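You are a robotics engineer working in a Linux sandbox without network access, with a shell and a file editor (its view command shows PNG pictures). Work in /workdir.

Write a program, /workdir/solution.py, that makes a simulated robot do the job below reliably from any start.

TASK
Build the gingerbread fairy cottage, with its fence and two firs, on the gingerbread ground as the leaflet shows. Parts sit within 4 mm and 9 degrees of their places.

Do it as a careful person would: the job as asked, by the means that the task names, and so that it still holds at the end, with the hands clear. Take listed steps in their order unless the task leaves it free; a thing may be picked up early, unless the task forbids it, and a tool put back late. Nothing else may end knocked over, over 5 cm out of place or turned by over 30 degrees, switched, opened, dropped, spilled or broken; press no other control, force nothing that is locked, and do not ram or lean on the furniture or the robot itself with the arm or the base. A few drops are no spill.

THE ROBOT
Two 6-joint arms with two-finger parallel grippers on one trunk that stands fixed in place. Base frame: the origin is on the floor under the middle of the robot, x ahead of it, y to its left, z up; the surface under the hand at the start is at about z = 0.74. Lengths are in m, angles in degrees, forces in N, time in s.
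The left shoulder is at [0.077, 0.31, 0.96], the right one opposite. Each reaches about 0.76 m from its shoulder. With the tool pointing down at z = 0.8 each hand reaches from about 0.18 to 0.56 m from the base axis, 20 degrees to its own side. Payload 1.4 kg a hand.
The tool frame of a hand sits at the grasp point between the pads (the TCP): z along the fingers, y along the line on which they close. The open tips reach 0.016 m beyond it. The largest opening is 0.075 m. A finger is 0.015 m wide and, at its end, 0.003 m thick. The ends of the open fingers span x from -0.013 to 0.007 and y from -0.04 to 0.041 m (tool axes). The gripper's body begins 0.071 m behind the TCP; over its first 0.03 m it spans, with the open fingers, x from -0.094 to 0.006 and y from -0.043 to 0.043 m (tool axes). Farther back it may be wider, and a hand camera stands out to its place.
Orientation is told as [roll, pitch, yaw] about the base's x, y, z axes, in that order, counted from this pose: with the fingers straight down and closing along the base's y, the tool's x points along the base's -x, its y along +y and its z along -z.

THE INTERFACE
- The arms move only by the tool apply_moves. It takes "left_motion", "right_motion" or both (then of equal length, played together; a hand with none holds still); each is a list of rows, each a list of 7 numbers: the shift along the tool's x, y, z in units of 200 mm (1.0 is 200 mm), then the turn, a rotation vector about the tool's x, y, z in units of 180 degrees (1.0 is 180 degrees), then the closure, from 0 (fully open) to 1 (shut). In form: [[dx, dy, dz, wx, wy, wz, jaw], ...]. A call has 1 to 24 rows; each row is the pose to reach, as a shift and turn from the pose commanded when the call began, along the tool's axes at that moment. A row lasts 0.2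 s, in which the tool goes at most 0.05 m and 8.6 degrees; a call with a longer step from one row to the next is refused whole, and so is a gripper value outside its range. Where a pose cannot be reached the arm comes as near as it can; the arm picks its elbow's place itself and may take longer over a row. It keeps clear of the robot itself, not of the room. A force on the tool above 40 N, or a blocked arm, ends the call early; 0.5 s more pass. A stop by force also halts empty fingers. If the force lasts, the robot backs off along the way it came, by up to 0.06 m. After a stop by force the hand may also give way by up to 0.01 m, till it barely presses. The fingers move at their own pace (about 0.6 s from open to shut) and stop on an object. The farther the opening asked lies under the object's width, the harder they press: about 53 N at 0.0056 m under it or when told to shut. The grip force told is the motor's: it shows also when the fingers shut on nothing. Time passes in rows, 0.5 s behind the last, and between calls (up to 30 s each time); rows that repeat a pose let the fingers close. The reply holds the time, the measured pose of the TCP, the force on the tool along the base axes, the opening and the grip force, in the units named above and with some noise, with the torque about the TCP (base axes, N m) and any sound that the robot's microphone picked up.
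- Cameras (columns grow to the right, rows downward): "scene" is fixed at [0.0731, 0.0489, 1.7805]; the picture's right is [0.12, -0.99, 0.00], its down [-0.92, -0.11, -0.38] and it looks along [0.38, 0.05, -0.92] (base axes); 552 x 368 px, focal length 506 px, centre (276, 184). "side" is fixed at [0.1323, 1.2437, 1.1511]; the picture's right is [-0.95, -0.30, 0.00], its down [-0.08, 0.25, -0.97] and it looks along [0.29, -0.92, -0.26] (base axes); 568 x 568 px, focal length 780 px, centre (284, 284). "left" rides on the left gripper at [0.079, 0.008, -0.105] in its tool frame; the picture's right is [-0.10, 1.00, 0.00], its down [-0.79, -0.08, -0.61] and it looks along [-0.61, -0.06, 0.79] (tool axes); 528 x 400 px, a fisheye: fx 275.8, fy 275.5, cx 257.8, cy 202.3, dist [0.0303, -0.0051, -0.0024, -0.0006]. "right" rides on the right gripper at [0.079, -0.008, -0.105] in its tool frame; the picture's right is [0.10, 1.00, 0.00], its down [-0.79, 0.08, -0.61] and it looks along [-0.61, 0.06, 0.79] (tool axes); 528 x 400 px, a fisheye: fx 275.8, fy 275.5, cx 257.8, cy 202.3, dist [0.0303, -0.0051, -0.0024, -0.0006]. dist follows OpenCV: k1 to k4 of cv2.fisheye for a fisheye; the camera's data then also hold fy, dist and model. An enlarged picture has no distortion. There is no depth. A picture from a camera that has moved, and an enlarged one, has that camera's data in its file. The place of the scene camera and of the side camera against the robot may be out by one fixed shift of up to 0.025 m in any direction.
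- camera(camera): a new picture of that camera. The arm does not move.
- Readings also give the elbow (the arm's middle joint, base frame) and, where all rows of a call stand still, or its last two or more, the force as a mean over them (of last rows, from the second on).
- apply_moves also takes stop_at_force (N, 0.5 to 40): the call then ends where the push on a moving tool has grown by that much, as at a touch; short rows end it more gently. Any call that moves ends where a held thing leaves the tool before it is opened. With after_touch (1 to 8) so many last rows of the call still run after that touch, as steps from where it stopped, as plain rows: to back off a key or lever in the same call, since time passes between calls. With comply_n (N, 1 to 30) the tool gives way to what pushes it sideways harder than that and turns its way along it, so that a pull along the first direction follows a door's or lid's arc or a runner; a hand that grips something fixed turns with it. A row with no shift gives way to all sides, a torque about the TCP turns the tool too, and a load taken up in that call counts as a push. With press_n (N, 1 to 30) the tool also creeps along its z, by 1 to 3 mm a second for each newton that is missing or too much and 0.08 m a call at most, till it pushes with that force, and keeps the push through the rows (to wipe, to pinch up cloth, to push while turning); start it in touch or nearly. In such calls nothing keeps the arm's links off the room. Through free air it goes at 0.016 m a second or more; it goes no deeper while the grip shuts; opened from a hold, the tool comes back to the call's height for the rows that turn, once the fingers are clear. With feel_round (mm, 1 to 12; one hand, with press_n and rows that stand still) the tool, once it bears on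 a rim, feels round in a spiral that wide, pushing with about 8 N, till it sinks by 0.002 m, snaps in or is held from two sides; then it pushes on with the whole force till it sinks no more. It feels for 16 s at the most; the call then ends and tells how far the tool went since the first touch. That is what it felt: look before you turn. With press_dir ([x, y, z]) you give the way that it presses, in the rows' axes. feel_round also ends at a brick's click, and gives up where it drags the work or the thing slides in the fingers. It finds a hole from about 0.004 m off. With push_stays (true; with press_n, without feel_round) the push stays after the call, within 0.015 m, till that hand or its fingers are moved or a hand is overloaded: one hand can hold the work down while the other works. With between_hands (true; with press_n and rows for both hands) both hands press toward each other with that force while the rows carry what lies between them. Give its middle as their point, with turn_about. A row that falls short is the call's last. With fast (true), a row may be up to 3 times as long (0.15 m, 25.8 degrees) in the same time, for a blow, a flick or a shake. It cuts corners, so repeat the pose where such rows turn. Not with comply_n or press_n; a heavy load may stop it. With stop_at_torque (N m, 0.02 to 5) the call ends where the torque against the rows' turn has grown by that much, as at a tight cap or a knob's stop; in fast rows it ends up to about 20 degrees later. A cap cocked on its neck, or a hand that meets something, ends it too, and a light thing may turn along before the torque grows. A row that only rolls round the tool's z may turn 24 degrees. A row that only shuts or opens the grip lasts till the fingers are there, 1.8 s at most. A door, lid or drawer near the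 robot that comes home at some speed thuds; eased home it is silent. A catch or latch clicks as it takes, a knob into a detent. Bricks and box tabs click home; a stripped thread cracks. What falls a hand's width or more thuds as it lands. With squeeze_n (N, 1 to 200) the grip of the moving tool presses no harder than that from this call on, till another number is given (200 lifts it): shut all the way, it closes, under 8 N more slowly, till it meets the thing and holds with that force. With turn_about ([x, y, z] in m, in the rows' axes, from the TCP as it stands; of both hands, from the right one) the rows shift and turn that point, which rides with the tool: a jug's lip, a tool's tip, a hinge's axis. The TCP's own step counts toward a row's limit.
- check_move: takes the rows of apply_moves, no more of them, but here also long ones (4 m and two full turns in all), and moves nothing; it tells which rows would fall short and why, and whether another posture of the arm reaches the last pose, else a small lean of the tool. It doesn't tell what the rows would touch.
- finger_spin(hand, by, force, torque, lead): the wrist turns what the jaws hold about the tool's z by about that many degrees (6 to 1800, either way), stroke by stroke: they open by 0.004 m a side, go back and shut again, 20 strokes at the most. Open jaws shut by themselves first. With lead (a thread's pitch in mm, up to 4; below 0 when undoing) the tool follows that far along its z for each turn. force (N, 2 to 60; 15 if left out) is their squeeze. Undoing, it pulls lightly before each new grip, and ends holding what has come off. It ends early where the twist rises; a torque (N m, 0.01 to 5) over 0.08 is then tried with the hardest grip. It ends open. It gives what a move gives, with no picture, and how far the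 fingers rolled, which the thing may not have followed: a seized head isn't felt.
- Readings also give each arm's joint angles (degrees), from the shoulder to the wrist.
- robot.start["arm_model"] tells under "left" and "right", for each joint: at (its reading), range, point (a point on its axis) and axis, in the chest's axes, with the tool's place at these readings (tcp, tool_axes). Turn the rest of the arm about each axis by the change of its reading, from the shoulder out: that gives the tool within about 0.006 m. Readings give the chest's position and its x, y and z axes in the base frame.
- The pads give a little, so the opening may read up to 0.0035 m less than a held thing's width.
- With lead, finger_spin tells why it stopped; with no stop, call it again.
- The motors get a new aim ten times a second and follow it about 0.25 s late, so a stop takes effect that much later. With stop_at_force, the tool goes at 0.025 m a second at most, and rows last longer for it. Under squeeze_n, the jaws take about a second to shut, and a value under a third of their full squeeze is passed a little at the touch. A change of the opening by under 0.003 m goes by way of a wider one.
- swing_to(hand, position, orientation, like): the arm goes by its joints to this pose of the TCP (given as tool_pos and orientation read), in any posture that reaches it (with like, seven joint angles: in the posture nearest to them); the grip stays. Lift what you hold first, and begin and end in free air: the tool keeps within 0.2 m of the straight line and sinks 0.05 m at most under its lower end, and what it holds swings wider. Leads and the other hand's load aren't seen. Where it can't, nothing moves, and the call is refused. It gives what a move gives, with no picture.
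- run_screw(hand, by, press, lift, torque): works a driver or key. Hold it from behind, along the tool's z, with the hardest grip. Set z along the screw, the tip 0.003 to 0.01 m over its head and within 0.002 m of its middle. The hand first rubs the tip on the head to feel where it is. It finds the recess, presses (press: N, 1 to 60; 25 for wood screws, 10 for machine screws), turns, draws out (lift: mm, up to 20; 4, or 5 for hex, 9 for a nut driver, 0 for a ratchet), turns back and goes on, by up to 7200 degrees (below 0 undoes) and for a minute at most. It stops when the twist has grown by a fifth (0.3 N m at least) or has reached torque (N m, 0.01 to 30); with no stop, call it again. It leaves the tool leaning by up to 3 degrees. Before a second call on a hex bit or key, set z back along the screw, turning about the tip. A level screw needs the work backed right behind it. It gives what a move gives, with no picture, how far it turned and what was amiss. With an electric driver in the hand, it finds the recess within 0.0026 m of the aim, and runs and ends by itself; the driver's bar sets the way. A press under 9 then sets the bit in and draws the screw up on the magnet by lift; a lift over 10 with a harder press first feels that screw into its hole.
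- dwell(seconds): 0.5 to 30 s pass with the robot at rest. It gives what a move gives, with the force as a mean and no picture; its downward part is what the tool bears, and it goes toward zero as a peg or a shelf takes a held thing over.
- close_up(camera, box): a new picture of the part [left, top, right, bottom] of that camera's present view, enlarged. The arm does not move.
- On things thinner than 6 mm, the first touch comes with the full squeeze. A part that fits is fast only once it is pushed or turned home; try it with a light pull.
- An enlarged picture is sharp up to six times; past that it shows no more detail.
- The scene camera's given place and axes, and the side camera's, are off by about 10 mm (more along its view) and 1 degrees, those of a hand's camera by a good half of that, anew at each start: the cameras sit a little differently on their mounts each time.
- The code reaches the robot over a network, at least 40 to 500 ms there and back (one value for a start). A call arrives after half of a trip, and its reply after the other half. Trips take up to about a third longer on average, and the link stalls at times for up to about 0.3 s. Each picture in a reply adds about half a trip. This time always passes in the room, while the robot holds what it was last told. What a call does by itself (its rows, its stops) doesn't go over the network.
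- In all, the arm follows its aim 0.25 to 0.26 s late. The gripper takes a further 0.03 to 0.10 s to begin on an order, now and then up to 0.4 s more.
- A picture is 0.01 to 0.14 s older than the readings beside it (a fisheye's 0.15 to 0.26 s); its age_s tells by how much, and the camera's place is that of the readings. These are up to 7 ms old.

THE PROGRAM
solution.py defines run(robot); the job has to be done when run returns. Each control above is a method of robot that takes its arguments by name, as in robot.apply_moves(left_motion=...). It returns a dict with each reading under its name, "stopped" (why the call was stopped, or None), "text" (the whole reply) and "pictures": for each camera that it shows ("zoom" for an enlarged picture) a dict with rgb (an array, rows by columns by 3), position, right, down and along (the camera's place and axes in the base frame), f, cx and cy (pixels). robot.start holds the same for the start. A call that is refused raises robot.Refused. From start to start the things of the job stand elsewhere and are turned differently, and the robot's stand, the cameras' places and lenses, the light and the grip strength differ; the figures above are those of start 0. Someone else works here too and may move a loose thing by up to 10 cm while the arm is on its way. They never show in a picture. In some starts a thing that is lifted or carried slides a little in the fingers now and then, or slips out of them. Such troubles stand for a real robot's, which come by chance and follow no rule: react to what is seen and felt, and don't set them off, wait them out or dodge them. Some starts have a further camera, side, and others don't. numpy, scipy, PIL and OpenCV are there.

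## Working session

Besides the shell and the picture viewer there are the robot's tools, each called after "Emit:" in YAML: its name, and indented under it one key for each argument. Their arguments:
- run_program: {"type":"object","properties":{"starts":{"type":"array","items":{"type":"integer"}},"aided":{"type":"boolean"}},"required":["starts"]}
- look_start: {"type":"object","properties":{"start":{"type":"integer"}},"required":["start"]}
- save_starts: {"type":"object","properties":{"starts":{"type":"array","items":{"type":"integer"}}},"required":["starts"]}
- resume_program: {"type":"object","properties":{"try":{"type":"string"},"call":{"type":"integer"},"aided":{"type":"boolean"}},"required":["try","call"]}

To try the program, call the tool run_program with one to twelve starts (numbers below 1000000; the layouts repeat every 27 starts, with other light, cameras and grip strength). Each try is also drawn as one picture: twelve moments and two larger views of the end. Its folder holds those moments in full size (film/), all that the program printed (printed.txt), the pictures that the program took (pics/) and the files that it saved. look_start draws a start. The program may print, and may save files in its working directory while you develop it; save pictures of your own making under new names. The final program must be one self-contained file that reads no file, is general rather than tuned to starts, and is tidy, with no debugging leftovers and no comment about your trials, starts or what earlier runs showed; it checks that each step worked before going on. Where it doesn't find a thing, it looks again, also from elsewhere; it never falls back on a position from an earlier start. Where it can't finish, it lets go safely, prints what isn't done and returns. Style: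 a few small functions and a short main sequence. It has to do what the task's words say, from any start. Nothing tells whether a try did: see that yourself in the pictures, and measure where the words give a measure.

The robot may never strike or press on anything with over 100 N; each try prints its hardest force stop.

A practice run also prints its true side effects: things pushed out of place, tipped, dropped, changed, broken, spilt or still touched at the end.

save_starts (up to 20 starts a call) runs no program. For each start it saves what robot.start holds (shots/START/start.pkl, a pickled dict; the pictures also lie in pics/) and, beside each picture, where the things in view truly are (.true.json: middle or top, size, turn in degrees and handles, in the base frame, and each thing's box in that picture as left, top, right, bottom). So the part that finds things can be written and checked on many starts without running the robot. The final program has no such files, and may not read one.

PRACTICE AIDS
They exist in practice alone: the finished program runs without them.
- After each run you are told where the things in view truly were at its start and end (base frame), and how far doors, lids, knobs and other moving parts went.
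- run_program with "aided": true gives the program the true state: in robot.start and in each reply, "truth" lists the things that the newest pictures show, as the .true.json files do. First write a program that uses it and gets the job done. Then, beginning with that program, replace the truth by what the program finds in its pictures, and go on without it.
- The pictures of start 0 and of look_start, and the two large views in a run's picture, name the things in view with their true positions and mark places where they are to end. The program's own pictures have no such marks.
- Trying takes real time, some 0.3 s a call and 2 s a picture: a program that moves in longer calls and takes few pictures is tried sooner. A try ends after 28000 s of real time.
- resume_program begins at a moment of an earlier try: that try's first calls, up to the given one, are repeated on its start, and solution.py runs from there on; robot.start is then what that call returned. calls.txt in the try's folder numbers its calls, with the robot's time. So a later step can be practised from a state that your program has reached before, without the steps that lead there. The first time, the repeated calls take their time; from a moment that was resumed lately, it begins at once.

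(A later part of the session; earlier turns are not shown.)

```bash
cd /workdir && cat src/70_grips.py src/50_room.py
```

```text
# ---------------------------------------------------------------- choosing grips

HOVER = 13  # how far a part waits over the first thing that it will meet
ROUND_ABOUT = {0: 4, -13: 4, 13: 4, -25: 1.5, 25: 1.5}  # leans round the roll, and how far past its axis the fingers then reach


class Grip:
    """A pose of the tool on a shape, with the width held there and how awkward it is.

    Before it grips and after it lets go, the hand has the given opening and stands back:
    along its fingers, or up the plate where it holds that by the neck.
    """

    def __init__(self, shape, T, width, cost=0.0, gap=12):
        self.T, self.width, self.cost = T, width, cost
        self.by_neck = bool(shape.necks) and abs(T[0, 1]) > 0.9 and T[1, 2] < -0.57
        self.by_horn = self.by_neck and abs(T[0, 3]) > 50  # one finger is then in the gable's slot, with little play
        self.opening = min(round(width) + (6 if self.by_horn else gap), WIDEST)
        x, y, z = put(inv(T), shape.cloud).T
        self.out = T[1, :3] if self.by_neck else -Z
        between = (np.abs(x) < 12) & (np.abs(y) < self.opening / 2 + 5)
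        self.back = 30 + 8 * self.by_horn if self.by_neck else 26 - z[between].min(initial=-6)
        self.away = T @ pose(self.out * self.back)


def twins(shape, place):
    """A place, and the same with the part turned about."""
    both = [place, place @ spin(Z if shape is ROOF else Y, 180)]
    return [T @ spin(Z, angle) for T in both for angle in ROUND_ABOUT] if shape is ROLL else both


def crowds(shape):
    """For each way in which a shape is built in: the obstacles that stand close by then, in the shape's frame."""
    items = [item for step in LEAFLET for item in step]
    for k, (other, place, _) in enumerate(items):
        for twin in twins(shape, place) if other is shape and shape in (WALL, DOOR, POINT) else ():
            points = put(inv(twin), np.concatenate([put(T, built.cloud) for built, T, _ in items[:k]]))
            yield lifted(points[(shape.distance(points) < 45) & (points[:, 1] > 25)], 0)


def face_grips(shape):
    """Fingers on both faces of a plate: for each direction the best few, and the best that fit among its neighbours.

    They cost more than grips on the edges, for they dent the plate.
    """
    body, found, neighbours = shape.prisms[0], [], list(crowds(shape))[:2]
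    x, y = (grid(np.arange(-72, 73, 3), np.arange(-66, 67, 3)) + shape.middle[:2]).T
    for angle in -120, -105, -90, -75, -60, *range(-48, 49, 8), 60, 75, 90, 105, 120:
        poses = pose(np.c_[x, y, 0 * x]) @ spin(Z, angle) @ spin(X, 90) @ shift(z=-8)
        cover = (body.rim(put(poses, grid((-6, -3, 0, 3, 6), (0,), (1, 5, 9, 13)))) < -0.5).mean(1)
        poses, cover = poses[cover > 0.6], cover[cover > 0.6]
        behind_tips = np.arange(0, 120, 2)
        depth = ((body.rim(put(poses, grid((0,), (0,), 16 - behind_tips))) < 0) * behind_tips).max(1)
        aside = np.abs(put(inv(poses), shape.middle[None])[:, 0, 0])
        cost = (angle / 50) ** 2 + aside / 25 + 4 * (1 - cover) + np.abs(depth - 22) / 12
        order = np.argsort(cost)
        order = order[depth[order] < 45]
        for flipped in poses, poses @ spin(Z, 180):
            free = order[keeps_off(hand(7), flipped[order], lifted(thin(shape.cloud, 120), 0)) > -0.1]
            chosen = []
            for k in free:
                if len(chosen) < 3 and all(norm((poses[k] - poses[j])[:3, 3]) > 15 for j in chosen):
                    chosen.append(k)
            for crowd in neighbours if len(free) and abs(angle) < 70 else ():
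                space = keeps_off(hand(19), flipped[free], crowd)
                chosen += [free[np.argmin(cost[free] + 10 / np.maximum(space, 0.1))]] * int(space.max() > 3)
            found += [Grip(shape, flipped[k], 7, cost[k] + 4) for k in set(chosen)]
    return found


def crosswise_grips(shape, centre, width, depth, leans, cost):
    """Fingers that close along y of the centre, come down its z and reach depth beyond it with their lower corner."""
    poses = {lean: spin(Y, lean) @ DOWN @ shift(z=depth - 16 - 5 * abs(np.tan(np.radians(lean)))) for lean in leans}
    return [Grip(shape, centre @ spin(Z, flip) @ T, width, cost + (lean / 35) ** 2) for lean, T in poses.items() for flip in (0, 180)]


def neck_grips(shape, x, y, width):
    """Fingers that come from the top on two edges of a plate, with their lower corner in the middle of the edge."""
    centre = shift(x, y) @ spin(X, -90)
    poses = {lean: spin(Y, lean) @ DOWN @ shift(np.clip(lean / 5, -6, 6), 0, -16) for lean in range(-45, 46, 9)}
    return [Grip(shape, centre @ spin(Z, flip) @ T, width, (lean / 35) ** 2) for lean, T in poses.items() for flip in (90, -90)]


@functools.cache
def grips(shape):
    """All ways to hold a shape."""
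    if shape is ROLL:
        return [grip for along in (-40, -20, 0, 20, 40) for angle, depth in ROUND_ABOUT.items() for grip in crosswise_grips(
            shape, shift(z=along) @ spin(Z, angle) @ spin(X, -90) @ spin(Z, 90), 13, depth, range(-45, 46, 15),
            abs(along) / 25 + (angle / 12) ** 2)]
    if shape is ROOF:
        return [grip for heading in range(0, 180, 15) for grip in crosswise_grips(
            shape, shift(z=11) @ spin(Z, heading), 18, 5.5, (-41, -33, -24, -12, 0, 12, 24, 33, 41), abs(np.sin(np.radians(heading))))]
    found = face_grips(shape)
    for x, y, heading, width in shape.spans:
        for face in 0, 180:
            found += crosswise_grips(shape, shift(x, y) @ spin(X, face) @ spin(Z, heading + 90), width, 2.5, range(-30, 31, 15), 2)
    return found + [grip for neck in shape.necks for grip in neck_grips(shape, *neck)]


class Hold:
    """An arm with a grip, and what follows: a place to put the part in, or the hold that takes it over."""

    def __init__(self, arm, grip, cost, then=None):
        self.arm, self.grip, self.cost, self.then = arm, grip, cost, then


def strain(q):
    """How awkward joint angles are; a posture that will not do counts a hundred."""
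    slack = np.minimum(ease(q), 80 - np.abs(q[..., 4] - 90))
    return np.where(slack > 3, 8 / np.maximum(slack, 3), 100)


def holds(room, part, T, move, ways):
    """The holds that can take or leave a part at the pose T, and move it from there by that shift."""
    riders = [other for other in room.parts if other.built and part is room.ground]
    obstacles = [room.things(but=[part])] * 2 + [room.things(but=[part, *riders])] * 2
    points, found = put(T, part.shape.cloud), []
    lowest = points[:, 2].min() + (15 if np.ptp(points[:, 2]) > 45 and part.shape is not ROOF else 0)
    for opening in sorted({grip.opening for grip in ways}):
        alike = [grip for grip in ways if grip.opening == opening]
        tool, away = T @ [grip.T for grip in alike], T @ [grip.away for grip in alike]
        too_low = put(tool, hand(opening).tips)[..., 2].min(1) < lowest - 2
        for arm in room.arms:
            q = arm.solve(np.stack([tool, away, pose(move / 2) @ tool, pose(move) @ tool], 1))
            effort = strain(q).max(1) + 100 * too_low
            chosen = np.nonzero(effort < 100)[0]
            if len(chosen):
                spaces = np.min([room.clearance(arm, q[chosen, k], obstacles[k], hand(opening)) for k in range(4)], 0)
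                found += [Hold(arm, alike[k], effort[k] + 10 / space, T) for k, space in zip(chosen, spaces) if space > 2]
    return found


def cheapest(found, part):
    """The best of the holds, with a little chance so that one which fails is not tried for ever."""
    if not found:
        raise Trouble(f"no hand can get at the {part.shape.name}")
    return min(found, key=lambda hold: hold.cost + hold.grip.cost + 0.7 * RANDOM.random())


def takeover(grip, goal, least=5):
    """What it costs to hand a part over from a grip to the goal's.

    None where the hands would come too near, or squeeze it the same way, which crushes it.
    """
    between = inv(grip.T) @ goal.grip.T
    space = abs(between[1, 1]) < 0.6 and hand(grip.opening).distance(put(between, hand(goal.grip.opening).cloud)).min()
    return 4.5 + between[2, 2] + 12 / space if space > least else None


def headroom(room, part):
    """How far a part has to be raised to come free."""
    heights = np.arange(5, 100, 5)
    space = keeps_off(part.shape, pose(np.outer(heights, Z)) @ part.T, room.things(but=[part]))
    if part.built and space.min() < -2.5:
        raise Trouble(f"another part rests on the {part.shape.name}")
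    return max(35, heights[space < 3].max(initial=0) + 10)


def pickups(room, part):
    return holds(room, part, part.T, headroom(room, part) * Z, part.grips)


def landings(room, part, ways):
    """The holds that can put a part in its place."""
    return [hold for twin in twins(part.shape, part.place) for hold in holds(room, part, room.ground.T @ twin, (part.entry + HOVER) * Z, ways)]


def plan(room, part, whim=0):
    """The first of the holds that bring a part to its place, or None. whim adds chance, and weighs against the present grip."""
    holder, plans = room.holder(part), []
    own = [holder.grip] if holder else []
    starts = {(hold.arm, hold.grip): hold.cost for hold in ([Hold(holder, own[0], 0)] if holder else pickups(room, part))}
    ways = part.grips + own
    goals = landings(room, part, ways)
    for goal in goals:
        goal.cost += 4 * whim * (goal.grip in own)
    for swaps in range(3):
        for goal in goals:
            goal.cost += goal.grip.cost + whim * RANDOM.random()
        plans += [(goal.cost + starts[goal.arm, goal.grip], goal) for goal in goals if (goal.arm, goal.grip) in starts]
        if swaps == 2 or not starts or part.shape in (ROOF, ROLL) or any(cost < 14 + 12 * swaps for cost, _ in plans):
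            return min(plans, key=lambda item: item[0], default=(0, None))[1]
        best = {(goal.arm, goal.grip): goal for goal in sorted(goals, key=lambda goal: -goal.cost) if goal.grip not in own}
        takers, goals = sorted(best.values(), key=lambda goal: goal.cost), []
        for arm in room.arms:
            others = [goal for goal in takers if goal.arm is not arm]
            for grip in ways:
                choice = others[:10] + thin(others[10:], 60 if (arm, grip) in starts else 12)
                options = [(cost + goal.cost, k) for k, goal in enumerate(choice) if (cost := takeover(grip, goal))]
                if options:
                    goals.append(Hold(arm, grip, min(options)[0], choice[min(options)[1]]))


def perch(room, part):
    """A free place of a fir, where one arm can stand a small part and the other can take it on to its own place, or None."""
    host, taken = {DOOR: FORK, FORK: FORK, POINT: POINT}.get(part.shape), [other.place for other in room.parts if other.built or other is part]
    ways, standing, before = [], copy.copy(part), part.place
    for place in (place for step in LEAFLET for shape, place, _ in step if shape is host):
        if not any(place is other for other in taken):
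            standing.T, part.place = room.ground.T @ place, place
            legs = plan(room, part), plan(room, standing)
            ways += [(legs[0].cost + legs[1].cost, place)] if all(legs) else []
    part.place = before
    return min((way for way in ways if way[0] < 24), key=lambda way: way[0], default=(0, None))[1]


# ---------------------------------------------------------------- moving among the things

REST = np.array([-35, -10, 85, 80, 90, -30.0])
MARGIN = 18  # how far an arm keeps from things on its way


class Part:
    """A thing with its pose T, which is None while it is not found, and the place and entry that it is given."""

    def __init__(self, shape, T=None):
        self.shape, self.T, self.squash = shape, T, FIRM
        self.place, self.entry, self.built, self.by_neck_only = None, 0, False, False

    @property
    def grips(self):
        return [grip for grip in grips(self.shape) if grip.by_neck or not self.by_neck_only]

    @property
    def centre(self):
        return put(self.T, self.shape.middle[None])[0]

    @property
    def on_table(self):
        return put(self.T, self.shape.cloud)[:, 2].min() < TABLE + 4


def keeps_off(shape, poses, obstacles):
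    """How far a shape keeps from the obstacles in each of its poses, up to 40 mm."""
    middles = put(poses, shape.middle[None])[:, 0]
    reach = shape.radius + 40 + obstacles[:, 3]
    close = box_distance(obstacles[:, :3], middles.min(0), middles.max(0)) < reach
    obstacles, reach = obstacles[close], reach[close]
    which, point = np.nonzero(norm(obstacles[:, :3] - middles[:, None]) < reach)
    local = np.einsum("ni,nij->nj", obstacles[point, :3] - poses[which, :3, 3], poses[which, :3, :3])
    least = np.full(len(poses), 40.0)
    np.minimum.at(least, which, shape.distance(local) - obstacles[point, 3])
    return least


def leg(a, b):
    return np.linspace(a, b, int(np.abs(b - a).max() / 2) + 2)


def connect(start, goal, advance):
    """Postures that lead from start to goal, or None: trees grow from both ends, with less and less margin, until they meet."""
    trees, target = ([[start]], [[goal]]), goal
    for turn in range(600):
        for tree in trees[::(-1) ** turn]:
            branch = min(tree, key=lambda branch: norm(branch[-1] - target))
            target = advance(branch[-1], target, max(MARGIN - turn / 25, MARGIN / 2))
            tree.append(branch + [target])
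        if np.array_equal(trees[0][-1][-1], trees[1][-1][-1]):
            return trees[0][-1] + trees[1][-1][-2::-1]
        aloft = RANDOM.uniform(0.3, min(0.8 + turn / 10, 3)) * RANDOM.normal((0, -14, -3, 6, 0, 0), (8, 10, 12, 10, 10, 10))
        target = np.clip(start + np.clip(RANDOM.uniform(-0.3, 1.3), 0, 1) * (goal - start) + aloft, *(LIMITS + (8, -8)).T)
    return None


class Room:
    """The two arms and what is known to stand about."""

    def __init__(self, robot):
        self.arms = Arm(robot, "left"), Arm(robot, "right")
        self.ground, self.parts = Part(GROUND), [Part(shape) for step in LEAFLET for shape, _, _ in step]
        self.leaflet = self.racks = self.boards = np.zeros((0, 3))  # points on them
        self.table = None  # the corners of the part of it that is known
        self.handled = False  # from then on parts may be dented, or lie as they fell

    @property
    def floor(self):
        """Nothing unknown stands higher than this."""
        lost = [part.shape for part in self.parts if part.T is None and part.shape not in (ROOF, ROLL)]
        return max([LAWN + 7] + [RACK + shape.cloud[:, 1].max() for shape in lost])

    def fence_off_leaflet(self):
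        """Notes the nearest place where the leaflet can stand, leaning back behind the ground and the parts."""
        y, up = grid(self.ground.T[1, 3] + np.arange(-250, 451, 20), np.arange(0, 270, 20)).T
        foot = put(self.ground.T, grid((-160, 160), (-110, 110), (0,)))[:, 0].max() + 10 + 0 * y
        for part in self.known():
            foot = np.maximum(foot, (np.abs(y - part.centre[1]) < 150) * (put(part.T, part.shape.cloud)[:, 0].max() + 40))
        self.leaflet = np.c_[foot + 0.45 * up, y, TABLE + up]

    def other(self, arm):
        return self.arms[arm is self.arms[0]]

    def free_arm(self, y):
        """The arm for that side of the table, or the other if it holds something."""
        arm = self.arms[int(y < 40)]
        return self.other(arm) if arm.load else arm

    def holder(self, part):
        return next((arm for arm in self.arms if arm.load is part), None)

    def known(self, but=()):
        return [part for part in self.parts if part.T is not None and part not in but]

    def blockers(self, but=()):
        return [(part.shape, part.T) for part in (self.ground, *self.parts) if part.T is not None and part not in but]

    def found(self, part, T):
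        """Notes a part's pose. What is built moves with the ground."""
        if part is self.ground and part.T is not None:
            for other in self.known():
                other.T = T @ inv(part.T) @ other.T if other.built else other.T
        if part.shape is ROLL and not self.holder(part):
            T = T @ spin(Z, np.degrees(np.arctan2(-T[2, 0], T[2, 1])))
        part.T = T
        if self.holder(part):
            self.holder(part).grasp = inv(T) @ self.holder(part).T

    def things(self, but=()):
        """Points on the things to keep off, each with a radius."""
        return lifted(np.concatenate([self.leaflet] + [put(part.T, part.shape.cloud) for part in self.known(but)]), 0)

    def limbs(self, arm):
        """The same for an arm, as it stands and where it is bound."""
        poses = np.r_[[arm.T], arm.bound]
        return np.r_[lifted(put(poses, arm.hand.cloud).reshape(-1, 3), 0), lifted(arm.balls(arm.solve(poses)).reshape(-1, 3), 50)]

    def obstacles(self, arm):
        return np.r_[self.things(but=[arm.load]), self.limbs(self.other(arm))]

    def clearance(self, arm, q, obstacles, at_work=None):
        """How far the arm and its load keep from the obstacles, the table and the trunk, at each of the joint angles.

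        Given a hand at_work, it is told for that hand without a load, and the fingertips may go low.
        """
        T, balls, gripper = arm.tool(q), arm.balls(q), at_work or arm.hand
        least, outer = keeps_off(gripper, T, obstacles), [gripper.corners] + ([] if at_work else [gripper.tips])
        if arm.load and not at_work:
            outer.append(put(inv(arm.grasp), thin(arm.load.shape.cloud, 80)))
            least = np.minimum(least, keeps_off(arm.load.shape, T @ inv(arm.grasp), obstacles))
        x, y, z = np.moveaxis(put(T, np.concatenate(outer)), -1, 0)
        trunk = np.minimum(np.maximum(x - 150, z - 920), np.hypot(x - 70, np.abs(y) - 300) - 60)
        least = np.minimum(least, np.minimum(z - self.floor, np.minimum(trunk, x - 70)).min(-1))
        least = np.minimum(least, balls[..., 2].min(-1) - 45 - self.floor)
        high = obstacles[obstacles[:, 2] > 830]
        high = np.r_[high[high[:, 3] > 0], thin(high, 150)]
        return np.minimum(least, (norm(balls[:, :, None] - high[:, :3]) - high[:, 3]).min((1, 2), initial=999) - 50)

    def route(self, arm, goal):
        """Joint angles that lead clear of everything to the goal, or None. Near its ends the way may be as tight as they are."""
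        ends, obstacles = np.array([arm.aim, goal]), self.obstacles(arm)
        tight = self.clearance(arm, ends, obstacles) - 2

        def advance(a, b, margin):
            """How far the arm gets from a towards b."""
            path = leg(a, b)
            needed = np.minimum(margin, (tight + norm(path[:, None] - ends) * margin / 36).min(1))
            for k in range(0, len(path), 12):
                blocked = self.clearance(arm, path[k:k + 12], obstacles) < needed[k:k + 12]
                if blocked.any():
                    return path[max(k + blocked.argmax() - 3, 0)]
            return b

        ways = connect(*ends, advance)
        if ways is None:
            return None
        ways, path = [*np.linspace(ways[:-1], ways[1:], 3, endpoint=False, axis=1).reshape(-1, 6), goal], []
        while len(ways) > 1:
            k = next((k for k in range(len(ways) - 1, 1, -1) if advance(ways[0], ways[k], MARGIN) is ways[k]), 1)
            path, ways = [*path, *leg(ways[0], ways[k])], ways[k:]

    def travel(self, arm, goal, rest=0):
        path = self.route(arm, goal)
        other = self.other(arm)
        if path is None and not other.load:
            self.park(other)
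            path = self.route(arm, goal)
        if path is None:
            raise Trouble(f"no free way for the {arm.name} arm")
        arm.follow(path, rest=rest)

    def park(self, arm):
        if norm(arm.aim - REST) > 1:
            path = self.route(arm, REST)
            if path is None:
                raise Trouble(f"no free way back for the {arm.name} arm")
            arm.follow(path)

    def stands(self, arm, target, near, far, count=5000):
        """Random postures from which the arm's camera sees the target clear of its fingers, and the camera's places."""
        heading, dip, roll, up, aside = RANDOM.uniform((0, 95, 0, -24, -22), (360, 180, 360, -12, 22), (count, 5)).T
        camera = (pose(target) @ spin(Z, heading) @ spin(Y, dip) @ pose(np.outer(-RANDOM.uniform(near, far, count), Z))
                  @ spin(Z, roll) @ spin(X, up) @ spin(Y, aside))
        q = arm.solve(camera @ inv(arm.mount))
        fine = (ease(q) > 6) & (np.abs(q[:, 4] - 90) < 65)
        return q[fine], camera[fine, :3, 3]
```

```bash
cd /workdir && cat src/40_arm.py src/25_parts.py; cat dev/log.py; cat mk.sh build.sh; cat dev/st.py dev/cl.py
```

```text
# ---------------------------------------------------------------- the arms

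LIMITS = np.array([[-148, 173], [-88, 118], [34, 175], [-88, 88], [2, 178], [-118, 118]])
UPPER_ARM, FOREARM, KINK = 264, np.hypot(245, 60), np.arctan2(60, 245)
DOWN = spin(Y, 180)
WIDEST = 75
STICK = np.array([0.6, 1, 1.2, 1, 0.9, 0.9])  # how far each joint's aim has to move before the joint follows
LAG = np.array([0.08, 0.3, 0.1, 0.1, 0.2, 0.12])  # how far a slowly moving joint trails its aim


def chain(side, q):
    """The frames of shoulder, elbow, forearm's end, wrist and tool at the joint angles q."""
    q = np.moveaxis(q, -1, 0)
    shoulder = shift(60, 300 * side, 960) @ spin(Z, -side * q[0]) @ shift(20) @ spin(Y, q[1])
    elbow = shoulder @ shift(z=UPPER_ARM) @ spin(Y, q[2])
    bend = elbow @ shift(-60, 0, 245) @ spin(Y, q[3])
    wrist = bend @ shift(z=74) @ spin(X, side * (90 - q[4]))
    return shoulder, elbow, bend, wrist, wrist @ spin(Z, -side * q[5]) @ shift(44, 0, 166.5)


def joints(side, T):
    """The joint angles for tool poses; too far a pose gives a straight elbow."""
    x, y, z = np.moveaxis(put(T, np.array([[-44, 0, -166.5]]))[..., 0, :] - (60, 300 * side, 960), -1, 0)
    turn = np.arctan2(y, x)
    R = spin(Z, -np.degrees(turn)) @ T
    pitch = np.arctan2(R[..., 0, 2], R[..., 2, 2]) % (2 * np.pi)
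    lean, roll = np.arcsin(-R[..., 1, 2].clip(-1, 1)), np.arctan2(R[..., 1, 0], R[..., 1, 1])
    out, up = np.hypot(x, y) - 20 - 74 * np.sin(pitch), z - 74 * np.cos(pitch)
    fold = np.arccos(((out ** 2 + up ** 2 - UPPER_ARM ** 2 - FOREARM ** 2) / (2 * UPPER_ARM * FOREARM)).clip(-1, 1))
    lift = np.arctan2(out, up) - np.arctan2(FOREARM * np.sin(fold), UPPER_ARM + FOREARM * np.cos(fold))
    angles = -side * turn, lift, fold + KINK, pitch - lift - fold - KINK, np.pi / 2 - side * lean, -side * roll
    return np.degrees(np.stack(angles, -1))


def ease(q):
    """How many degrees the joints keep from their limits."""
    return np.minimum(q - LIMITS[:, 0], LIMITS[:, 1] - q).min(-1)


def box_distance(points, low, high):
    return np.maximum(np.subtract(low, points), points - high).max(-1)


class Hand:
    """The shape of a gripper with its camera, in the tool's frame."""
    middle, radius, covers = np.array([0, 0, -95]), 135, ()
    corners = np.r_[grid((-97, 7), (-45, 45), (-69, -100)), grid((65, 110), (-25, 25), (-95, -150)),
                    grid((-76, -12), (-32, 32), (-205,))]

    def __init__(self, opening):
        self.opening = opening
        self.tips = grid((-7, 7), (-opening / 2 - 3, opening / 2 + 3), (16,))

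    def distance(self, points):
        x, y, z = np.moveaxis(points, -1, 0)
        side, back = np.abs(y) - self.opening / 2, np.interp(z, (-62, -47, -26, 16), (-95, -65, -41, -7))
        finger = np.max([x - 7, 0.75 * (back - x), z - 16, -71 - z, -side, side - 3 - 0.15 * (16 - z)], 0)
        motor = np.max([np.hypot(x + 44, y) - 32, z + 100, -205 - z], 0)
        boxes = [box_distance(points, *ends) for ends in (((-97, -45, -100), (7, 45, -69)),
                 ((65, -25, -150), (110, 25, -95)), ((-44, -15, -145), (65, 15, -120)))]
        return np.min([finger, motor, *boxes], 0)

    def cloud(self):
        points = grid(np.arange(-97, 112, 8), np.arange(-56, 57, 8), np.arange(-200, 17, 8))
        fingers = grid((-6, 6), (-self.opening / 2 - 2, self.opening / 2 + 2), np.arange(16, -40, -5))
        return np.r_[points[np.abs(self.distance(points) + 3) < 4], self.tips, fingers]


@functools.cache
def hand(opening):
    return Hand(opening)


def camera_pose(picture):
    T = pose(np.multiply(picture["position"], 1000))
    T[:3, :3] = Rotation.from_matrix(np.transpose([picture[k] for k in ("right", "down", "along")])).as_matrix()
    return T


class Arm:
    """One arm. q is what its motors read and aim is what they were last told; T is where the tool truly is."""

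    def __init__(self, robot, name):
        self.robot, self.name, self.side = robot, name, 1 if name == "left" else -1
        self.offset, self.base, self.cast = np.zeros(6), np.eye(4), np.zeros(2)
        self.load = self.grasp = None
        self.bound = np.zeros((0, 4, 4))  # poses of the tool that it is about to take
        self.read(robot.start)
        self.aim, self.opening = self.q, self.width
        self.lens = robot.start["pictures"][name]
        self.mount = self.told_mount = inv(self.T) @ camera_pose(self.lens)

    def told(self, q):
        return chain(self.side, q)[-1]

    def tool(self, q):
        return self.base @ self.told(q + self.offset)

    def solve(self, T):
        return joints(self.side, inv(self.base) @ T) - self.offset

    @property
    def T(self):
        return self.tool(self.q)

    @property
    def hand(self):
        return hand(round(max(self.opening, self.width)))

    @property
    def grip(self):
        return Grip(self.load.shape, self.grasp, max(self.width + 1, 7), gap=6)

    def balls(self, q):
        """The middles of balls of 50 mm radius that cover the links."""
        _, elbow, bend, wrist, _ = (self.base @ link for link in chain(self.side, q + self.offset))
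        return np.concatenate([put(elbow, np.array([[0, 0, -90], [0, 0, 0], [-60, 0, 70], [-60, 0, 150]])),
                               put(bend, np.array([[0, 0, 0], [-60, 0, 74]])), put(wrist, np.zeros((1, 3)))], -2)

    def call(self, control, **arguments):
        try:
            return getattr(self.robot, control)(**arguments)
        except self.robot.Refused as refusal:
            raise Trouble(f"the {self.name} arm refused: {refusal}") from refusal

    def read(self, reply):
        told = pose(np.multiply(reply[self.name + "_tool_pos"], 1000))
        told[:3, :3] = Rotation.from_euler("xyz", reply[self.name + "_orientation"], degrees=True).as_matrix()
        self.note(told @ DOWN)
        self.width, self.squeeze = reply[self.name + "_width"] * 1000, reply[self.name + "_finger_force"]

    def note(self, told):
        self.q = joints(self.side, told)
        if self.load:
            self.load.T = self.T @ inv(self.grasp)

    def anchor(self):
        """Tells the arm to stay where it is, so that its aim is known."""
        self.aim, T = self.q, self.told(self.q)
        angles = Rotation.from_matrix((T @ inv(DOWN))[:3, :3]).as_euler("xyz", degrees=True)
        self.read(self.call("swing_to", hand=self.name, position=(T[:3, 3] / 1000).tolist(), orientation=angles.tolist()))

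    def effort(self, path):
        """How much of a row each step from the present aim along the joint angles takes at full pace."""
        path = np.r_[[self.aim], path]
        T = self.told(path)
        steps = gap(T[:-1], T[1:])
        return np.max([norm(steps[:, :3]) / 46, norm(steps[:, 3:]) / 8, np.abs(np.diff(path, axis=0)).max(1) / 12], 0)

    def play(self, path, **options):
        """Plays joint angles, one set to a row unless the step is too long."""
        path = np.concatenate([np.linspace(a, b, int(0.96 * rows) + 2)[1:] for a, b, rows in zip([self.aim, *path], path, self.effort(path))])
        for part in np.array_split(path, -(-len(path) // 24)):
            steps = gap(self.told(self.aim), self.told(part)) / (200, 200, 200, 180, 180, 180)
            rows = np.c_[steps, np.full(len(steps), np.clip(1 - self.opening / WIDEST, 0, 1))]
            reply = self.call("apply_moves", **{self.name + "_motion": rows.tolist()}, **options)
            self.aim = part[-1]
            self.read(reply)
            halted = reply["stopped"] or next((key for key in reply if "out of reach" in key), None)
            if halted:
                self.read(self.call("dwell", seconds=2))
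                self.anchor()
            if self.load and self.squeeze < (1 if halted else 0.4):
                lost, self.load = self.load, None
                raise Trouble(f"the {lost.shape.name} slipped out of the {self.name} hand")
            if halted:
                raise Trouble(f"the {self.name} arm was stopped: {halted}")

    def follow(self, path, pace=1.0, rest=0):
        """Goes along close-set joint angles, starting and ending gently."""
        marks = np.r_[0, np.cumsum(self.effort(path) + 1e-9)]
        rows = np.cumsum([0.5] + [1] * int(marks[-1] / pace) + [0.5] + [0] * rest)
        self.play(np.transpose([np.interp(rows / rows[-1] * marks[-1], marks, column) for column in np.r_[[self.aim], path].T]))

    def slide(self, T, pace=0.6, rest=0):
        """Takes the tool straight to the pose, or as far as the joints allow."""
        start = self.tool(self.aim)
        path = self.solve(start @ nudge(np.linspace(0, gap(start, T), 12)))
        possible = np.logical_and.accumulate(ease(path) >= min(ease(self.aim) - 0.1, 0))
        self.follow(path[possible], pace, rest)
        if not possible.all():
            raise Trouble(f"the {self.name} arm is at the end of its reach")

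    def stroke(self, start, end, beyond, trim):
        """Goes slowly from start to end and some mm beyond, so that every joint arrives with its friction taken up.

        trim is added to the joints' aim. Gives how far beyond the end the tool got, and the joints' miss apart from that.
        """
        way = unit(end[:3, 3] - start[:3, 3])
        first, last, far = self.solve(np.array([start, end, pose(way * beyond) @ end]))
        sense = np.where(last - first > -0.02, 1, -1)
        first -= sense * np.maximum(0, STICK - 0.6 * np.abs(last - first))
        self.play(np.r_[[first], np.linspace(first, last, 8), np.linspace(last, far, 4)[1:]] + sense * LAG + trim)
        passed = way @ (self.T - end)[:3, 3]
        return passed, self.solve(pose(way * passed) @ end) - self.q

    def jaws(self, opening, rows=1):
        self.opening = opening
        self.play([self.aim] * rows)

    def clasp(self, width, force):
        """Shuts the fingers gently and only a little beyond the width, for the parts crush. Tells if they hold something.

        Where a part yields under them, the call ends early and is repeated.
        """
        for opening in width - 3, width - 3.6:
            self.opening = opening
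            for _ in range(3):
                with contextlib.suppress(Trouble):
                    self.play([self.aim] * 10, squeeze_n=force)
                    break
            if self.squeeze > 0.3 * force:
                return self.width < width + 3
            self.jaws(width + 6)
        return False

    def photo(self, target, radius):
        """An enlarged picture of a ball of space."""
        x, y, z = put(inv(self.T @ self.mount), target[None])[0]
        size = np.array(self.lens["rgb"].shape[1::-1])
        spot = self.lens["f"] * np.arctan2(np.hypot(x, y), z) * unit(np.array([x, y])) + (self.lens["cx"], self.lens["cy"])
        half = np.clip(self.lens["f"] * np.arctan2(radius, norm(np.array([x, y, z]))), 40, 190)
        spot = spot.clip(half, size - half)
        box = np.r_[spot - half, spot + half].round().tolist()
        picture = self.call("close_up", camera=self.name, box=box)["pictures"]["zoom"]
        self.note(camera_pose(picture) @ inv(self.told_mount))
        return picture
BEAD = 0.5  # height of an icing line's middle over its face
GABLE = mirrored((58, 0), (58, 29.5), (72, 47.6), (78, 64.4), (72.8, 69.5), (66.4, 63.1), (46.9, 82.6), (46.9, 40.6),
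                 (37.6, 40.6), (37.6, 84), (35, 94.5), (0, 129.6))
GABLE_ICING = [[(-32.5, 90), (0, 122.5), (32.5, 90)], scallops(-30, 30, 84, 4, 5)]
HORNS = [(-62.5, 59, 31), (62.5, 59, 31)]  # from a gable's slot to the tip of its hook
DOORWAY_GABLE = Shape("doorway gable", [Prism("ginger", GABLE, [[(15.2, 14.3), (-15.2, 14.3), *arc(0, 46.6, 15.2, 180, 0, 6)]])],
                      GABLE_ICING + [[(18, 11.7), (-18, 11.7), *arc(0, 47, 18, 180, 0, 6), (18, 11.7)]],
                      spans=[(0, 7, 90, 14), (36.5, 23, 0, 43), (-36.5, 23, 0, 43)], necks=HORNS)
WINDOW_GABLE = Shape("window gable", [Prism("ginger", GABLE, [arc(0, 52, 12.7, 360, 30, 11)])],
                     GABLE_ICING + [arc(0, 52, 15, 0, 360, 12)], spans=[(0, 21, 90, 42)], necks=HORNS)
WALL = Shape("wall", [Prism("ginger", mirrored((34, 0), (35.7, 1.7), (35.7, 30.8), (44.7, 30.8), (44.7, 1.7), (46.4, 0), (58, 0), (58, 60)))],
             [frame(0, 33.2, 14, 12.2), [(0, 21), (0, 45.4)], [(-14, 33.2), (14, 33.2)], scallops(-32, 32, 56.7, 4, 5.2)],
             spans=[(x, 30, 90, 60) for x in (-20, 0, 20)])
DOOR = Shape("door", [Prism("red", [(-15, 0), (15, 0), *arc(0, 42.6, 15, 0, 180, 6)])],
             [[(-10.2, 16.5), (10.2, 16.5), *arc(0, 42.9, 10.2, 0, 180, 6), (-10.2, 16.5)]],
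             spans=[(0, 14, 0, 30), (0, 34, 0, 30)], necks=[(0, 29, 30)], step=1.5)
FENCE = Shape("fence", [Prism("ginger", mirrored((45, 0), (45, 39), (36, 50), (27, 39), (18, 50), (9, 39), (0, 50)))],
              [[(x, 15), (x, 41)] for x in range(-36, 37, 18)] + [[(-42, 31.7), (42, 31.7)]],
              spans=[(x, 25, 90, 50) for x in (-18, 0, 18)])
FORK = Shape("forked fir half", [Prism("fir", mirrored((24, 0), (24, 12), *tiers(12), (10.7, 84), (6.6, 84), (4.6, 82), (4.6, 47.4)))],
             snow(12), spans=[(0, 43, 0, 56), (0, 4, 0, 48)], necks=[(0, 61, 38)])
POINT = Shape("pointed fir half", [Prism("fir", mirrored((4.6, 37.2), (4.6, 2), (6.6, 0), *tiers(0), (0, 92)))],
              snow(0) + [scallops(-11, 11, 68.8, 2, 5.2)], spans=[(0, 31, 0, 56), (0, 57, 0, 38)], necks=[(0, 49, 38)])
ROOF = Shape("roof", [Prism("cocoa", frame(0, 0, 46, 60)[:4]), Prism("red", arc(0, 0, 8.8, 0, 345, 23), low=3.5, high=18)],
             lattice(), step=4, faces=(1,))
ROLL = Shape("ridge roll", [Prism("wafer", arc(0, 0, 6.5, 0, 345, 23), low=-60, high=60)], covers=[])
RINGS = [(-55, 65, 61, 6), (-55, -15, 61, 6), (-76, -41, 6, 18), (0, -80, 48, 6), (95, 52, 27, 6), (98, -45, 27, 6)]
GROUND = Shape("ground", [Prism("lawn", [corner for k, (x, y) in enumerate(frame(0, 0, 140, 90)[:4])
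                                         for corner in arc(x, y, 10, 90 * k - 90, 90 * k, 2)], low=-15.5, high=0)],
               [frame(*ring) for ring in RINGS], step=4, faces=(1,),
               covers=[lifted(frame(0, 0, 166, 116) + frame(0, 0, 146, 96), -19)])

# The leaflet: each part, its place on the ground, and how far above that place it first meets something.
UPRIGHT, CROSSWISE = spin(X, 90), spin(Z, 90) @ spin(X, 90)
LEAFLET = [
    [(DOORWAY_GABLE, shift(-55, -15, -12) @ UPRIGHT, 12), (WINDOW_GABLE, shift(-55, 65, -12) @ UPRIGHT, 12)],
    [(WALL, shift(x, 25, 0) @ CROSSWISE, 80) for x in (-96.2, -13.8)],
    [(FENCE, shift(0, -80, -12) @ UPRIGHT, 12), (DOOR, shift(-76, -41, -12) @ CROSSWISE, 12)],
    [(ROOF, shift(-55 + 36 * side, 25, 86.8) @ spin(Y, 45 * side), 10) for side in (-1, 1)],
    [(ROLL, shift(-55, 25, 125) @ UPRIGHT, 12)],
    [(FORK, shift(x, y, -12) @ UPRIGHT, 12) for x, y, _, _ in RINGS[4:]],
    [(POINT, shift(x, y, 0) @ CROSSWISE, 72) for x, y, _, _ in RINGS[4:]]]


import sys
np.set_printoptions(precision=1, suppress=True, linewidth=200)
_log = open('log.txt', 'w'); _ms = open('meas.pkl', 'wb'); SPY = None; ROOM = None
def L(*a): print(f'{SPY.n:4d} {SPY.t:6.0f} cpu{time.process_time():4.0f}', *a, file=_log, flush=True)
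def wrap(owner, name, after):
    old = owner[name] if isinstance(owner, dict) else getattr(owner, name)
    def new(*a, **k):
        try: r = old(*a, **k)
        except Trouble as e: L(name, 'TROUBLE', e); raise
        after(r, *a, **k); return r
    owner.__setitem__(name, new) if isinstance(owner, dict) else setattr(owner, name, new)
G_ = globals()
def state(room):
    return dict(arms=[{k: getattr(a, k) for k in ('offset', 'cast', 'base', 'mount', 'told_mount', 'aim', 'q', 'opening', 'width', 'grasp', 'lens')} for a in room.arms],
                loads=[room.parts.index(a.load) if a.load else None for a in room.arms], ground=room.ground.T, parts=[{k: v for k, v in vars(p).items() if k not in ('shape', 'th')} for p in room.parts], colours=room.handled, leaflet=room.leaflet, racks=room.racks, boards=room.boards, table=room.table)
def restore(room, s):
    for a, d, k in zip(room.arms, s['arms'], s['loads']): a.__dict__.update(d); a.load = None if k is None else room.parts[k]
    room.ground.T, room.leaflet = s['ground'], s['leaflet']
    room.handled = s['colours'] is True or isinstance(s['colours'], dict) and s['colours'] == DENTED
    for p, e in zip(room.parts, s['parts']): vars(p).update(e)
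    if 'table' in s: room.racks, room.boards, room.table = s['racks'], s['boards'], s['table']
    elif room.parts[0].T is not None:
        room.racks = points_on(Part(next(p.shape for p in room.parts if p.shape.name == n), T) for n, T in s['racks']); e = points_on([room.ground, *room.parts])[:, :2]; e = np.r_[e, room.racks[:, :2]]; room.table = e.min(0), e.max(0)
def keep(room, tag): L('STATE', tag); pickle.dump(state(room), open(f'state{SPY.n}.pkl', 'wb'))
def _snap(v, room, arm, *a): v.call = SPY.n; v.truth = SPY.truth
wrap(G_, 'snap', _snap)
_LASTFIT = [None]
wrap(G_, 'fit', lambda r, *a, **k: _LASTFIT.__setitem__(0, r))
_measure = measure
def measure(room, parts, views, **k):
    before = [p.T for p in parts]; ok = _measure(room, parts, views, **k); ag = _LASTFIT[0][1]
    L('measure', ok, [v.call for v in views], *[f'{p.shape.name} {np.array2string(a, precision=2)} moved {gap(b @ pose(p.shape.middle), p.T @ pose(p.shape.middle))}' for p, b, a in zip(parts, before, ag)])
    pickle.dump(dict(n=SPY.n, ok=ok, names=[p.shape.name for p in parts], before=before, squash=[p.squash for p in parts], after=[p.T for p in parts], views=[(v.call, v.T, v.range, [(getattr(s, 'name', None) or s.opening, T) for s, T in v.blockers]) for v in views]), _ms); _ms.flush()
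    return ok
wrap(G_, 'best_pose', lambda r, shape, poses, views: r[1] > 0.8 and r[2] > .25 and L(' pose', shape.name, [getattr(v, 'call', 0) for v in views], put(r[0], shape.middle[None])[0], f'{r[1]:.2f} {r[2]:.2f}'))
wrap(G_, 'identify', lambda r, room, arm, wanted, lead, views: L('identify', lead.shape.name, r, 'left', sum(p.T is None for p in wanted)))
def _plan(h, room, part, *a, **k):
    if room is not ROOM: return
    t = ''
    while isinstance(h, Hold): g = h.grip; t += f' {h.arm.name} w{g.width:.0f} tips {put(g.T, np.array([[0, 0, 16]]))[0]} z {np.array2string(g.T[:3, 2], precision=2)} cost {h.cost:.1f};'; h = h.then
    L('plan', part.shape.name, t)
wrap(G_, 'plan', _plan)
wrap(Arm, 'stroke', lambda r, arm, start, end, beyond, trim: L(f'  stroke passed {r[0]:.1f} sq {arm.width:.1f}/{arm.squeeze:.0f}', 'load' if arm.load else 'tool', gap(end @ inv(arm.grasp), arm.load.T) if arm.load else gap(end, arm.T), 'F', SPY.last[arm.name + '_contact_force']))
for _n in ('push_home', 'start_in', 'lay_on'):
    wrap(G_, _n, lambda r, *a, _n=_n: (lambda arm, part, goal, *_: L('  ' + _n, r, gap(goal, part.T), 'F', SPY.last[arm.name + '_contact_force']))(*a[_n == 'start_in':]))
def _seated(r, room, part):
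    off = offset(room, part, part.shape.middle)
    if norm(off[:3]) < 60: L('seated', part.shape.name, r, off)
wrap(G_, 'seated', _seated)
wrap(G_, 'straighten', lambda r, room, part, v: L('straightened', part.shape.name))
wrap(G_, 'best_pull', lambda r, room: L('pull', r, room.ground.T[:2, 3], round(np.degrees(np.arctan2(room.ground.T[1, 0], room.ground.T[0, 0])))))
wrap(G_, 'bring_near', lambda r, room: keep(room, 'drawn'))
wrap(G_, 'tow', lambda r, room, riders, ways, pull, v: L('towed', riders[0].shape.name, pull, riders[0].centre, [a.q - a.aim for a in room.arms]))
wrap(G_, 'let_go', lambda r, room, arm, g: L('  let_go', arm.name, round(arm.opening)))
for _n in ('approach', 'meeting', 'vantage', 'locate_ground', 'search_again', 'set_down'): wrap(G_, _n, lambda *a, **k: None)
def true_errors():
    things = [(t, *truth_pose(t)) for t in SPY.truth or ()]; G = [T for t, s, T in things if s is GROUND]; out = []
    for t, s, T in things if G else ():
        if s is None or s is GROUND: continue
        c = put(inv(G[0]), np.array([t['centre']]) * 1e3)[0]
        off = min((c - put(p, s.middle[None])[0] for step in LEAFLET for sh, p, _ in step if sh is s), key=norm)
        if norm(off) < 40: out.append(f"{s.name[:4]}{np.array2string(off, precision=0)}t{t['tilt']}")
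    return ' '.join(out)
wrap(G_, 'carry_in', lambda r, room, part, *a, **k: L('TRUE', true_errors()))
wrap(G_, 'build', lambda r, room, part, **k: keep(room, ('checked ' if k else 'built ') + part.shape.name))
wrap(Arm, 'clasp', lambda r, arm, w, f: L(f'  clasp {w:.0f} -> {arm.width:.1f}', SPY.last[arm.name + '_finger_force']))
wrap(G_, 'survey', lambda r, room: keep(room, 'surveyed'))
wrap(G_, 'learn_arms', lambda r, room, lead: (keep(room, 'learnt'), L([a.cast.round(2).tolist() for a in room.arms], [(a.offset, gap(a.told_mount, a.mount)) for a in room.arms])))
_init = Room.__init__
def _roominit(self, robot):
    global ROOM
    _init(self, robot); ROOM = self
Room.__init__ = _roominit
_run = run
def run(robot):
    global SPY
    SPY = Spy(robot)
    try: _run(SPY)
    except Enough: pass
    except Exception: traceback.print_exc(file=sys.stdout)
    L('end'); print(f'end t={SPY.t:.0f} calls={SPY.n} cpu={time.process_time():.0f} built={sum(p.built for p in ROOM.parts)}', true_errors())
class Enough(Exception): pass
MAXT = [16]; _print = print
def print(*a, **k):
    _print(*a, **k)
    if 'trying again' in str(a[0]):
        L('RETRY', *a); MAXT[0] -= 1
        if not MAXT[0] or SPY.t > 2600: raise Enough
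#!/bin/bash
cd /workdir; ./build.sh dev/rec.py dev/log.py "$@"; cd dev; python3 smoke.py 2>&1 | tail -5
#!/bin/bash
# build.sh [dev appendix...] : main.py = src/*.py ; solution.py = main.py (+ appendix)
cd /workdir; cat src/*.py > main.py
if [ "$1" = none ]; then exit; fi
cat main.py $@ > solution.py
from fake import *
import collections
np.set_printoptions(precision=1,suppress=True,linewidth=220)
def room_at(run,call):
    s=pickle.load(open(f'/workdir/runs/{run}/state{call}.pkl','rb'));room=M.Room(Fake(0))
    for a,d,k in zip(room.arms,s['arms'],s['loads']): a.__dict__.update(d);a.load=None if k is None else room.parts[k]
    room.ground.T,room.leaflet,room.handled=s['ground'],s['leaflet'],s['colours'] is True or s['colours']==DENTED
    for p,e in zip(room.parts,s['parts']):
        vars(p).update(e)
        if p.place is not None: p.place=next(pl for st in LEAFLET for _,pl,_ in st if np.allclose(pl,p.place))
    if 'table' in s: room.racks,room.boards,room.table=s['racks'],s['boards'],s['table']
    return room
def view_at(room,C,n,target):
    p=pic(C[n]);arm=room.arms[C[n][1]['camera']=='right'];arm.load=None;arm.note(camera_pose(p)@inv(arm.told_mount))
    v=View(p,arm.T@arm.mount,np.array(target),[(hand(75),arm.T)],DENTED if room.handled else COLOURS);v.rgb=p['rgb'];return v
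def replay(run,call,held=None):
    "room at a call: last state, then measured poses, arms as read; held=(arm index, part index, clasp call)"
    import glob
    st=max(n for n in(int(f.split('state')[-1][:-4]) for f in glob.glob(f'/workdir/runs/{run}/state*.pkl')) if n<=call)
    room=room_at(run,st);C=[];f=open(f'/workdir/runs/{run}/calls.pkl','rb')
    for n in range(call+1):
        name,kw,d=pickle.load(f);d.pop('pictures');C.append(d)
    def arms_at(n):
        d=next(d for d in C[n::-1] if 'left_width' in d)
        for a in room.arms: a.read(d);a.aim=a.q;a.opening=a.width
    f=open(f'/workdir/runs/{run}/meas.pkl','rb');ms=[]
    while True:
        try: m=pickle.load(f)
        except EOFError: break
        if st<m['n']<=call and m['ok']: ms.append(m)
    if held:
        arm,part=room.arms[held[0]],room.parts[held[1]]
        m=[m for m in ms if m['names'][0]==part.shape.name][-1];arms_at(max(held[2],m['n']));part.T=m['after'][0];arm.load,arm.grasp=part,inv(part.T)@arm.T
    arms_at(call);return room
from st import *
def calls(run,pics=False):
    C=[];f=open(f'/workdir/runs/{run}/calls.pkl','rb')
    while True:
        try: c=pickle.load(f)
        except EOFError: return C
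        if not pics: c[2].pop('pictures')
        C.append(c)
def told(d,h):
    T=pose(np.multiply(d[h+'_tool_pos'],1000));T[:3,:3]=Rotation.from_euler('xyz',d[h+'_orientation'],degrees=True).as_matrix();return T@DOWN
def qq(d,h): return joints(1 if h=='left' else -1,told(d,h))
```

```bash
cd /workdir && cat dev/t42.py; nproc; free -g; ls shots | tr '\n' ' '; ls runs | tail -15
```

```text
"planner only: for each layout the plans for all parts"
from fake import *
np.set_printoptions(precision=0,suppress=True,linewidth=220)
def setup(n):
    room=M.Room(Fake(n));free=list(truths(n))
    room.ground.T=[t[1] for t in free if t[0] is GROUND][0]
    for p in room.parts:
        k=[k for k,t in enumerate(free) if t[0] is p.shape][0];room.found(p,free.pop(k)[1])
    M.search=lambda *a:0;M.marble=lambda *a:true_boards(n);survey(room);allot(room);return room
def chain_(h):
    t=''
    while isinstance(h,Hold): t+=f'{h.arm.name[0].upper()}{h.grip.width:.0f}';h=h.then
    return t
def walk(room):
    for part in room.parts:
        yield part
        part.T=room.ground.T@part.place;part.built=True
def counts(room,part):
    ways=grips(part.shape);S=holds(room,part,part.T,headroom(room,part)*Z,ways)
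    G=[h for tw in twins(part.shape,part.place) for h in holds(room,part,room.ground.T@tw,(part.entry+HOVER)*Z,ways)]
    f=lambda H:' '.join(f'{k}x{v}' for k,v in sorted(collections.Counter(f'{h.arm.name[0].upper()}{h.grip.width:.0f}' for h in H).items()))
    return f'at {part.centre} S[{f(S)}] G[{f(G)}]'
import collections
if __name__=='__main__':
  for n in map(int,sys.argv[1:]):
    room=setup(n);t0=time.time();pull=best_pull(room);t0=time.time()-t0;T=room.ground.T
    blocking=in_way(room,pull)
    if 1:
        room.ground.T=pose(pull)@T
        for p in blocking: p.T=p.T.copy();p.T[:2,3]=(340,-230) if p.shape is ROLL else (330,400)
    out=f'{n} {t0:.0f}s G{T[:2,3]} yaw {np.degrees(np.arctan2(T[1,0],T[0,0])):.0f} to{room.ground.T[:2,3]} {[p.shape.name[:4] for p in blocking]}';more=[]
    for part in walk(room):
        t=time.time();h=plan(room,part,0);out+=f' {part.shape.name[:4]}:{chain_(h)}'+(f'({h.cost:.0f})' if h else 'NONE')
        if not h: out+=' perch' if perch(room,part) is not None else ''
        if not h or h.cost>12: more.append(f'    {part.shape.name} {counts(room,part)}')
    print(out,*more,sep='\n',flush=True)
2
               total        used        free      shared  buff/cache   available
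Mem:               3           0           3           0           0           3
Swap:              0           0           0
0 1 10 11 12 13 2 3 4 5 6 7 8 9 036_start34
036_start35
036_start36
036_start37
037_start14
037_start15
037_start16
037_start17
037_start18
037_start19
037_start20
037_start56
038_start0
039_start16
039_start19
```

Emit:
save_starts:
  starts: [14,15,16,17,18,19,20]

```text
shots/14: start.pkl, pics/000_scene.true.json, pics/000_right.true.json, pics/000_left.true.json, pics/000_side.true.json
shots/15: start.pkl, pics/000_scene.true.json, pics/000_right.true.json, pics/000_left.true.json, pics/000_side.true.json
shots/16: start.pkl, pics/000_scene.true.json, pics/000_right.true.json, pics/000_left.true.json, pics/000_side.true.json
shots/17: start.pkl, pics/000_scene.true.json, pics/000_right.true.json, pics/000_left.true.json, pics/000_side.true.json
shots/18: start.pkl, pics/000_scene.true.json, pics/000_right.true.json, pics/000_left.true.json, pics/000_side.true.json
shots/19: start.pkl, pics/000_scene.true.json, pics/000_right.true.json, pics/000_left.true.json, pics/000_side.true.json
shots/20: start.pkl, pics/000_scene.true.json, pics/000_right.true.json, pics/000_left.true.json, pics/000_side.true.json
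```

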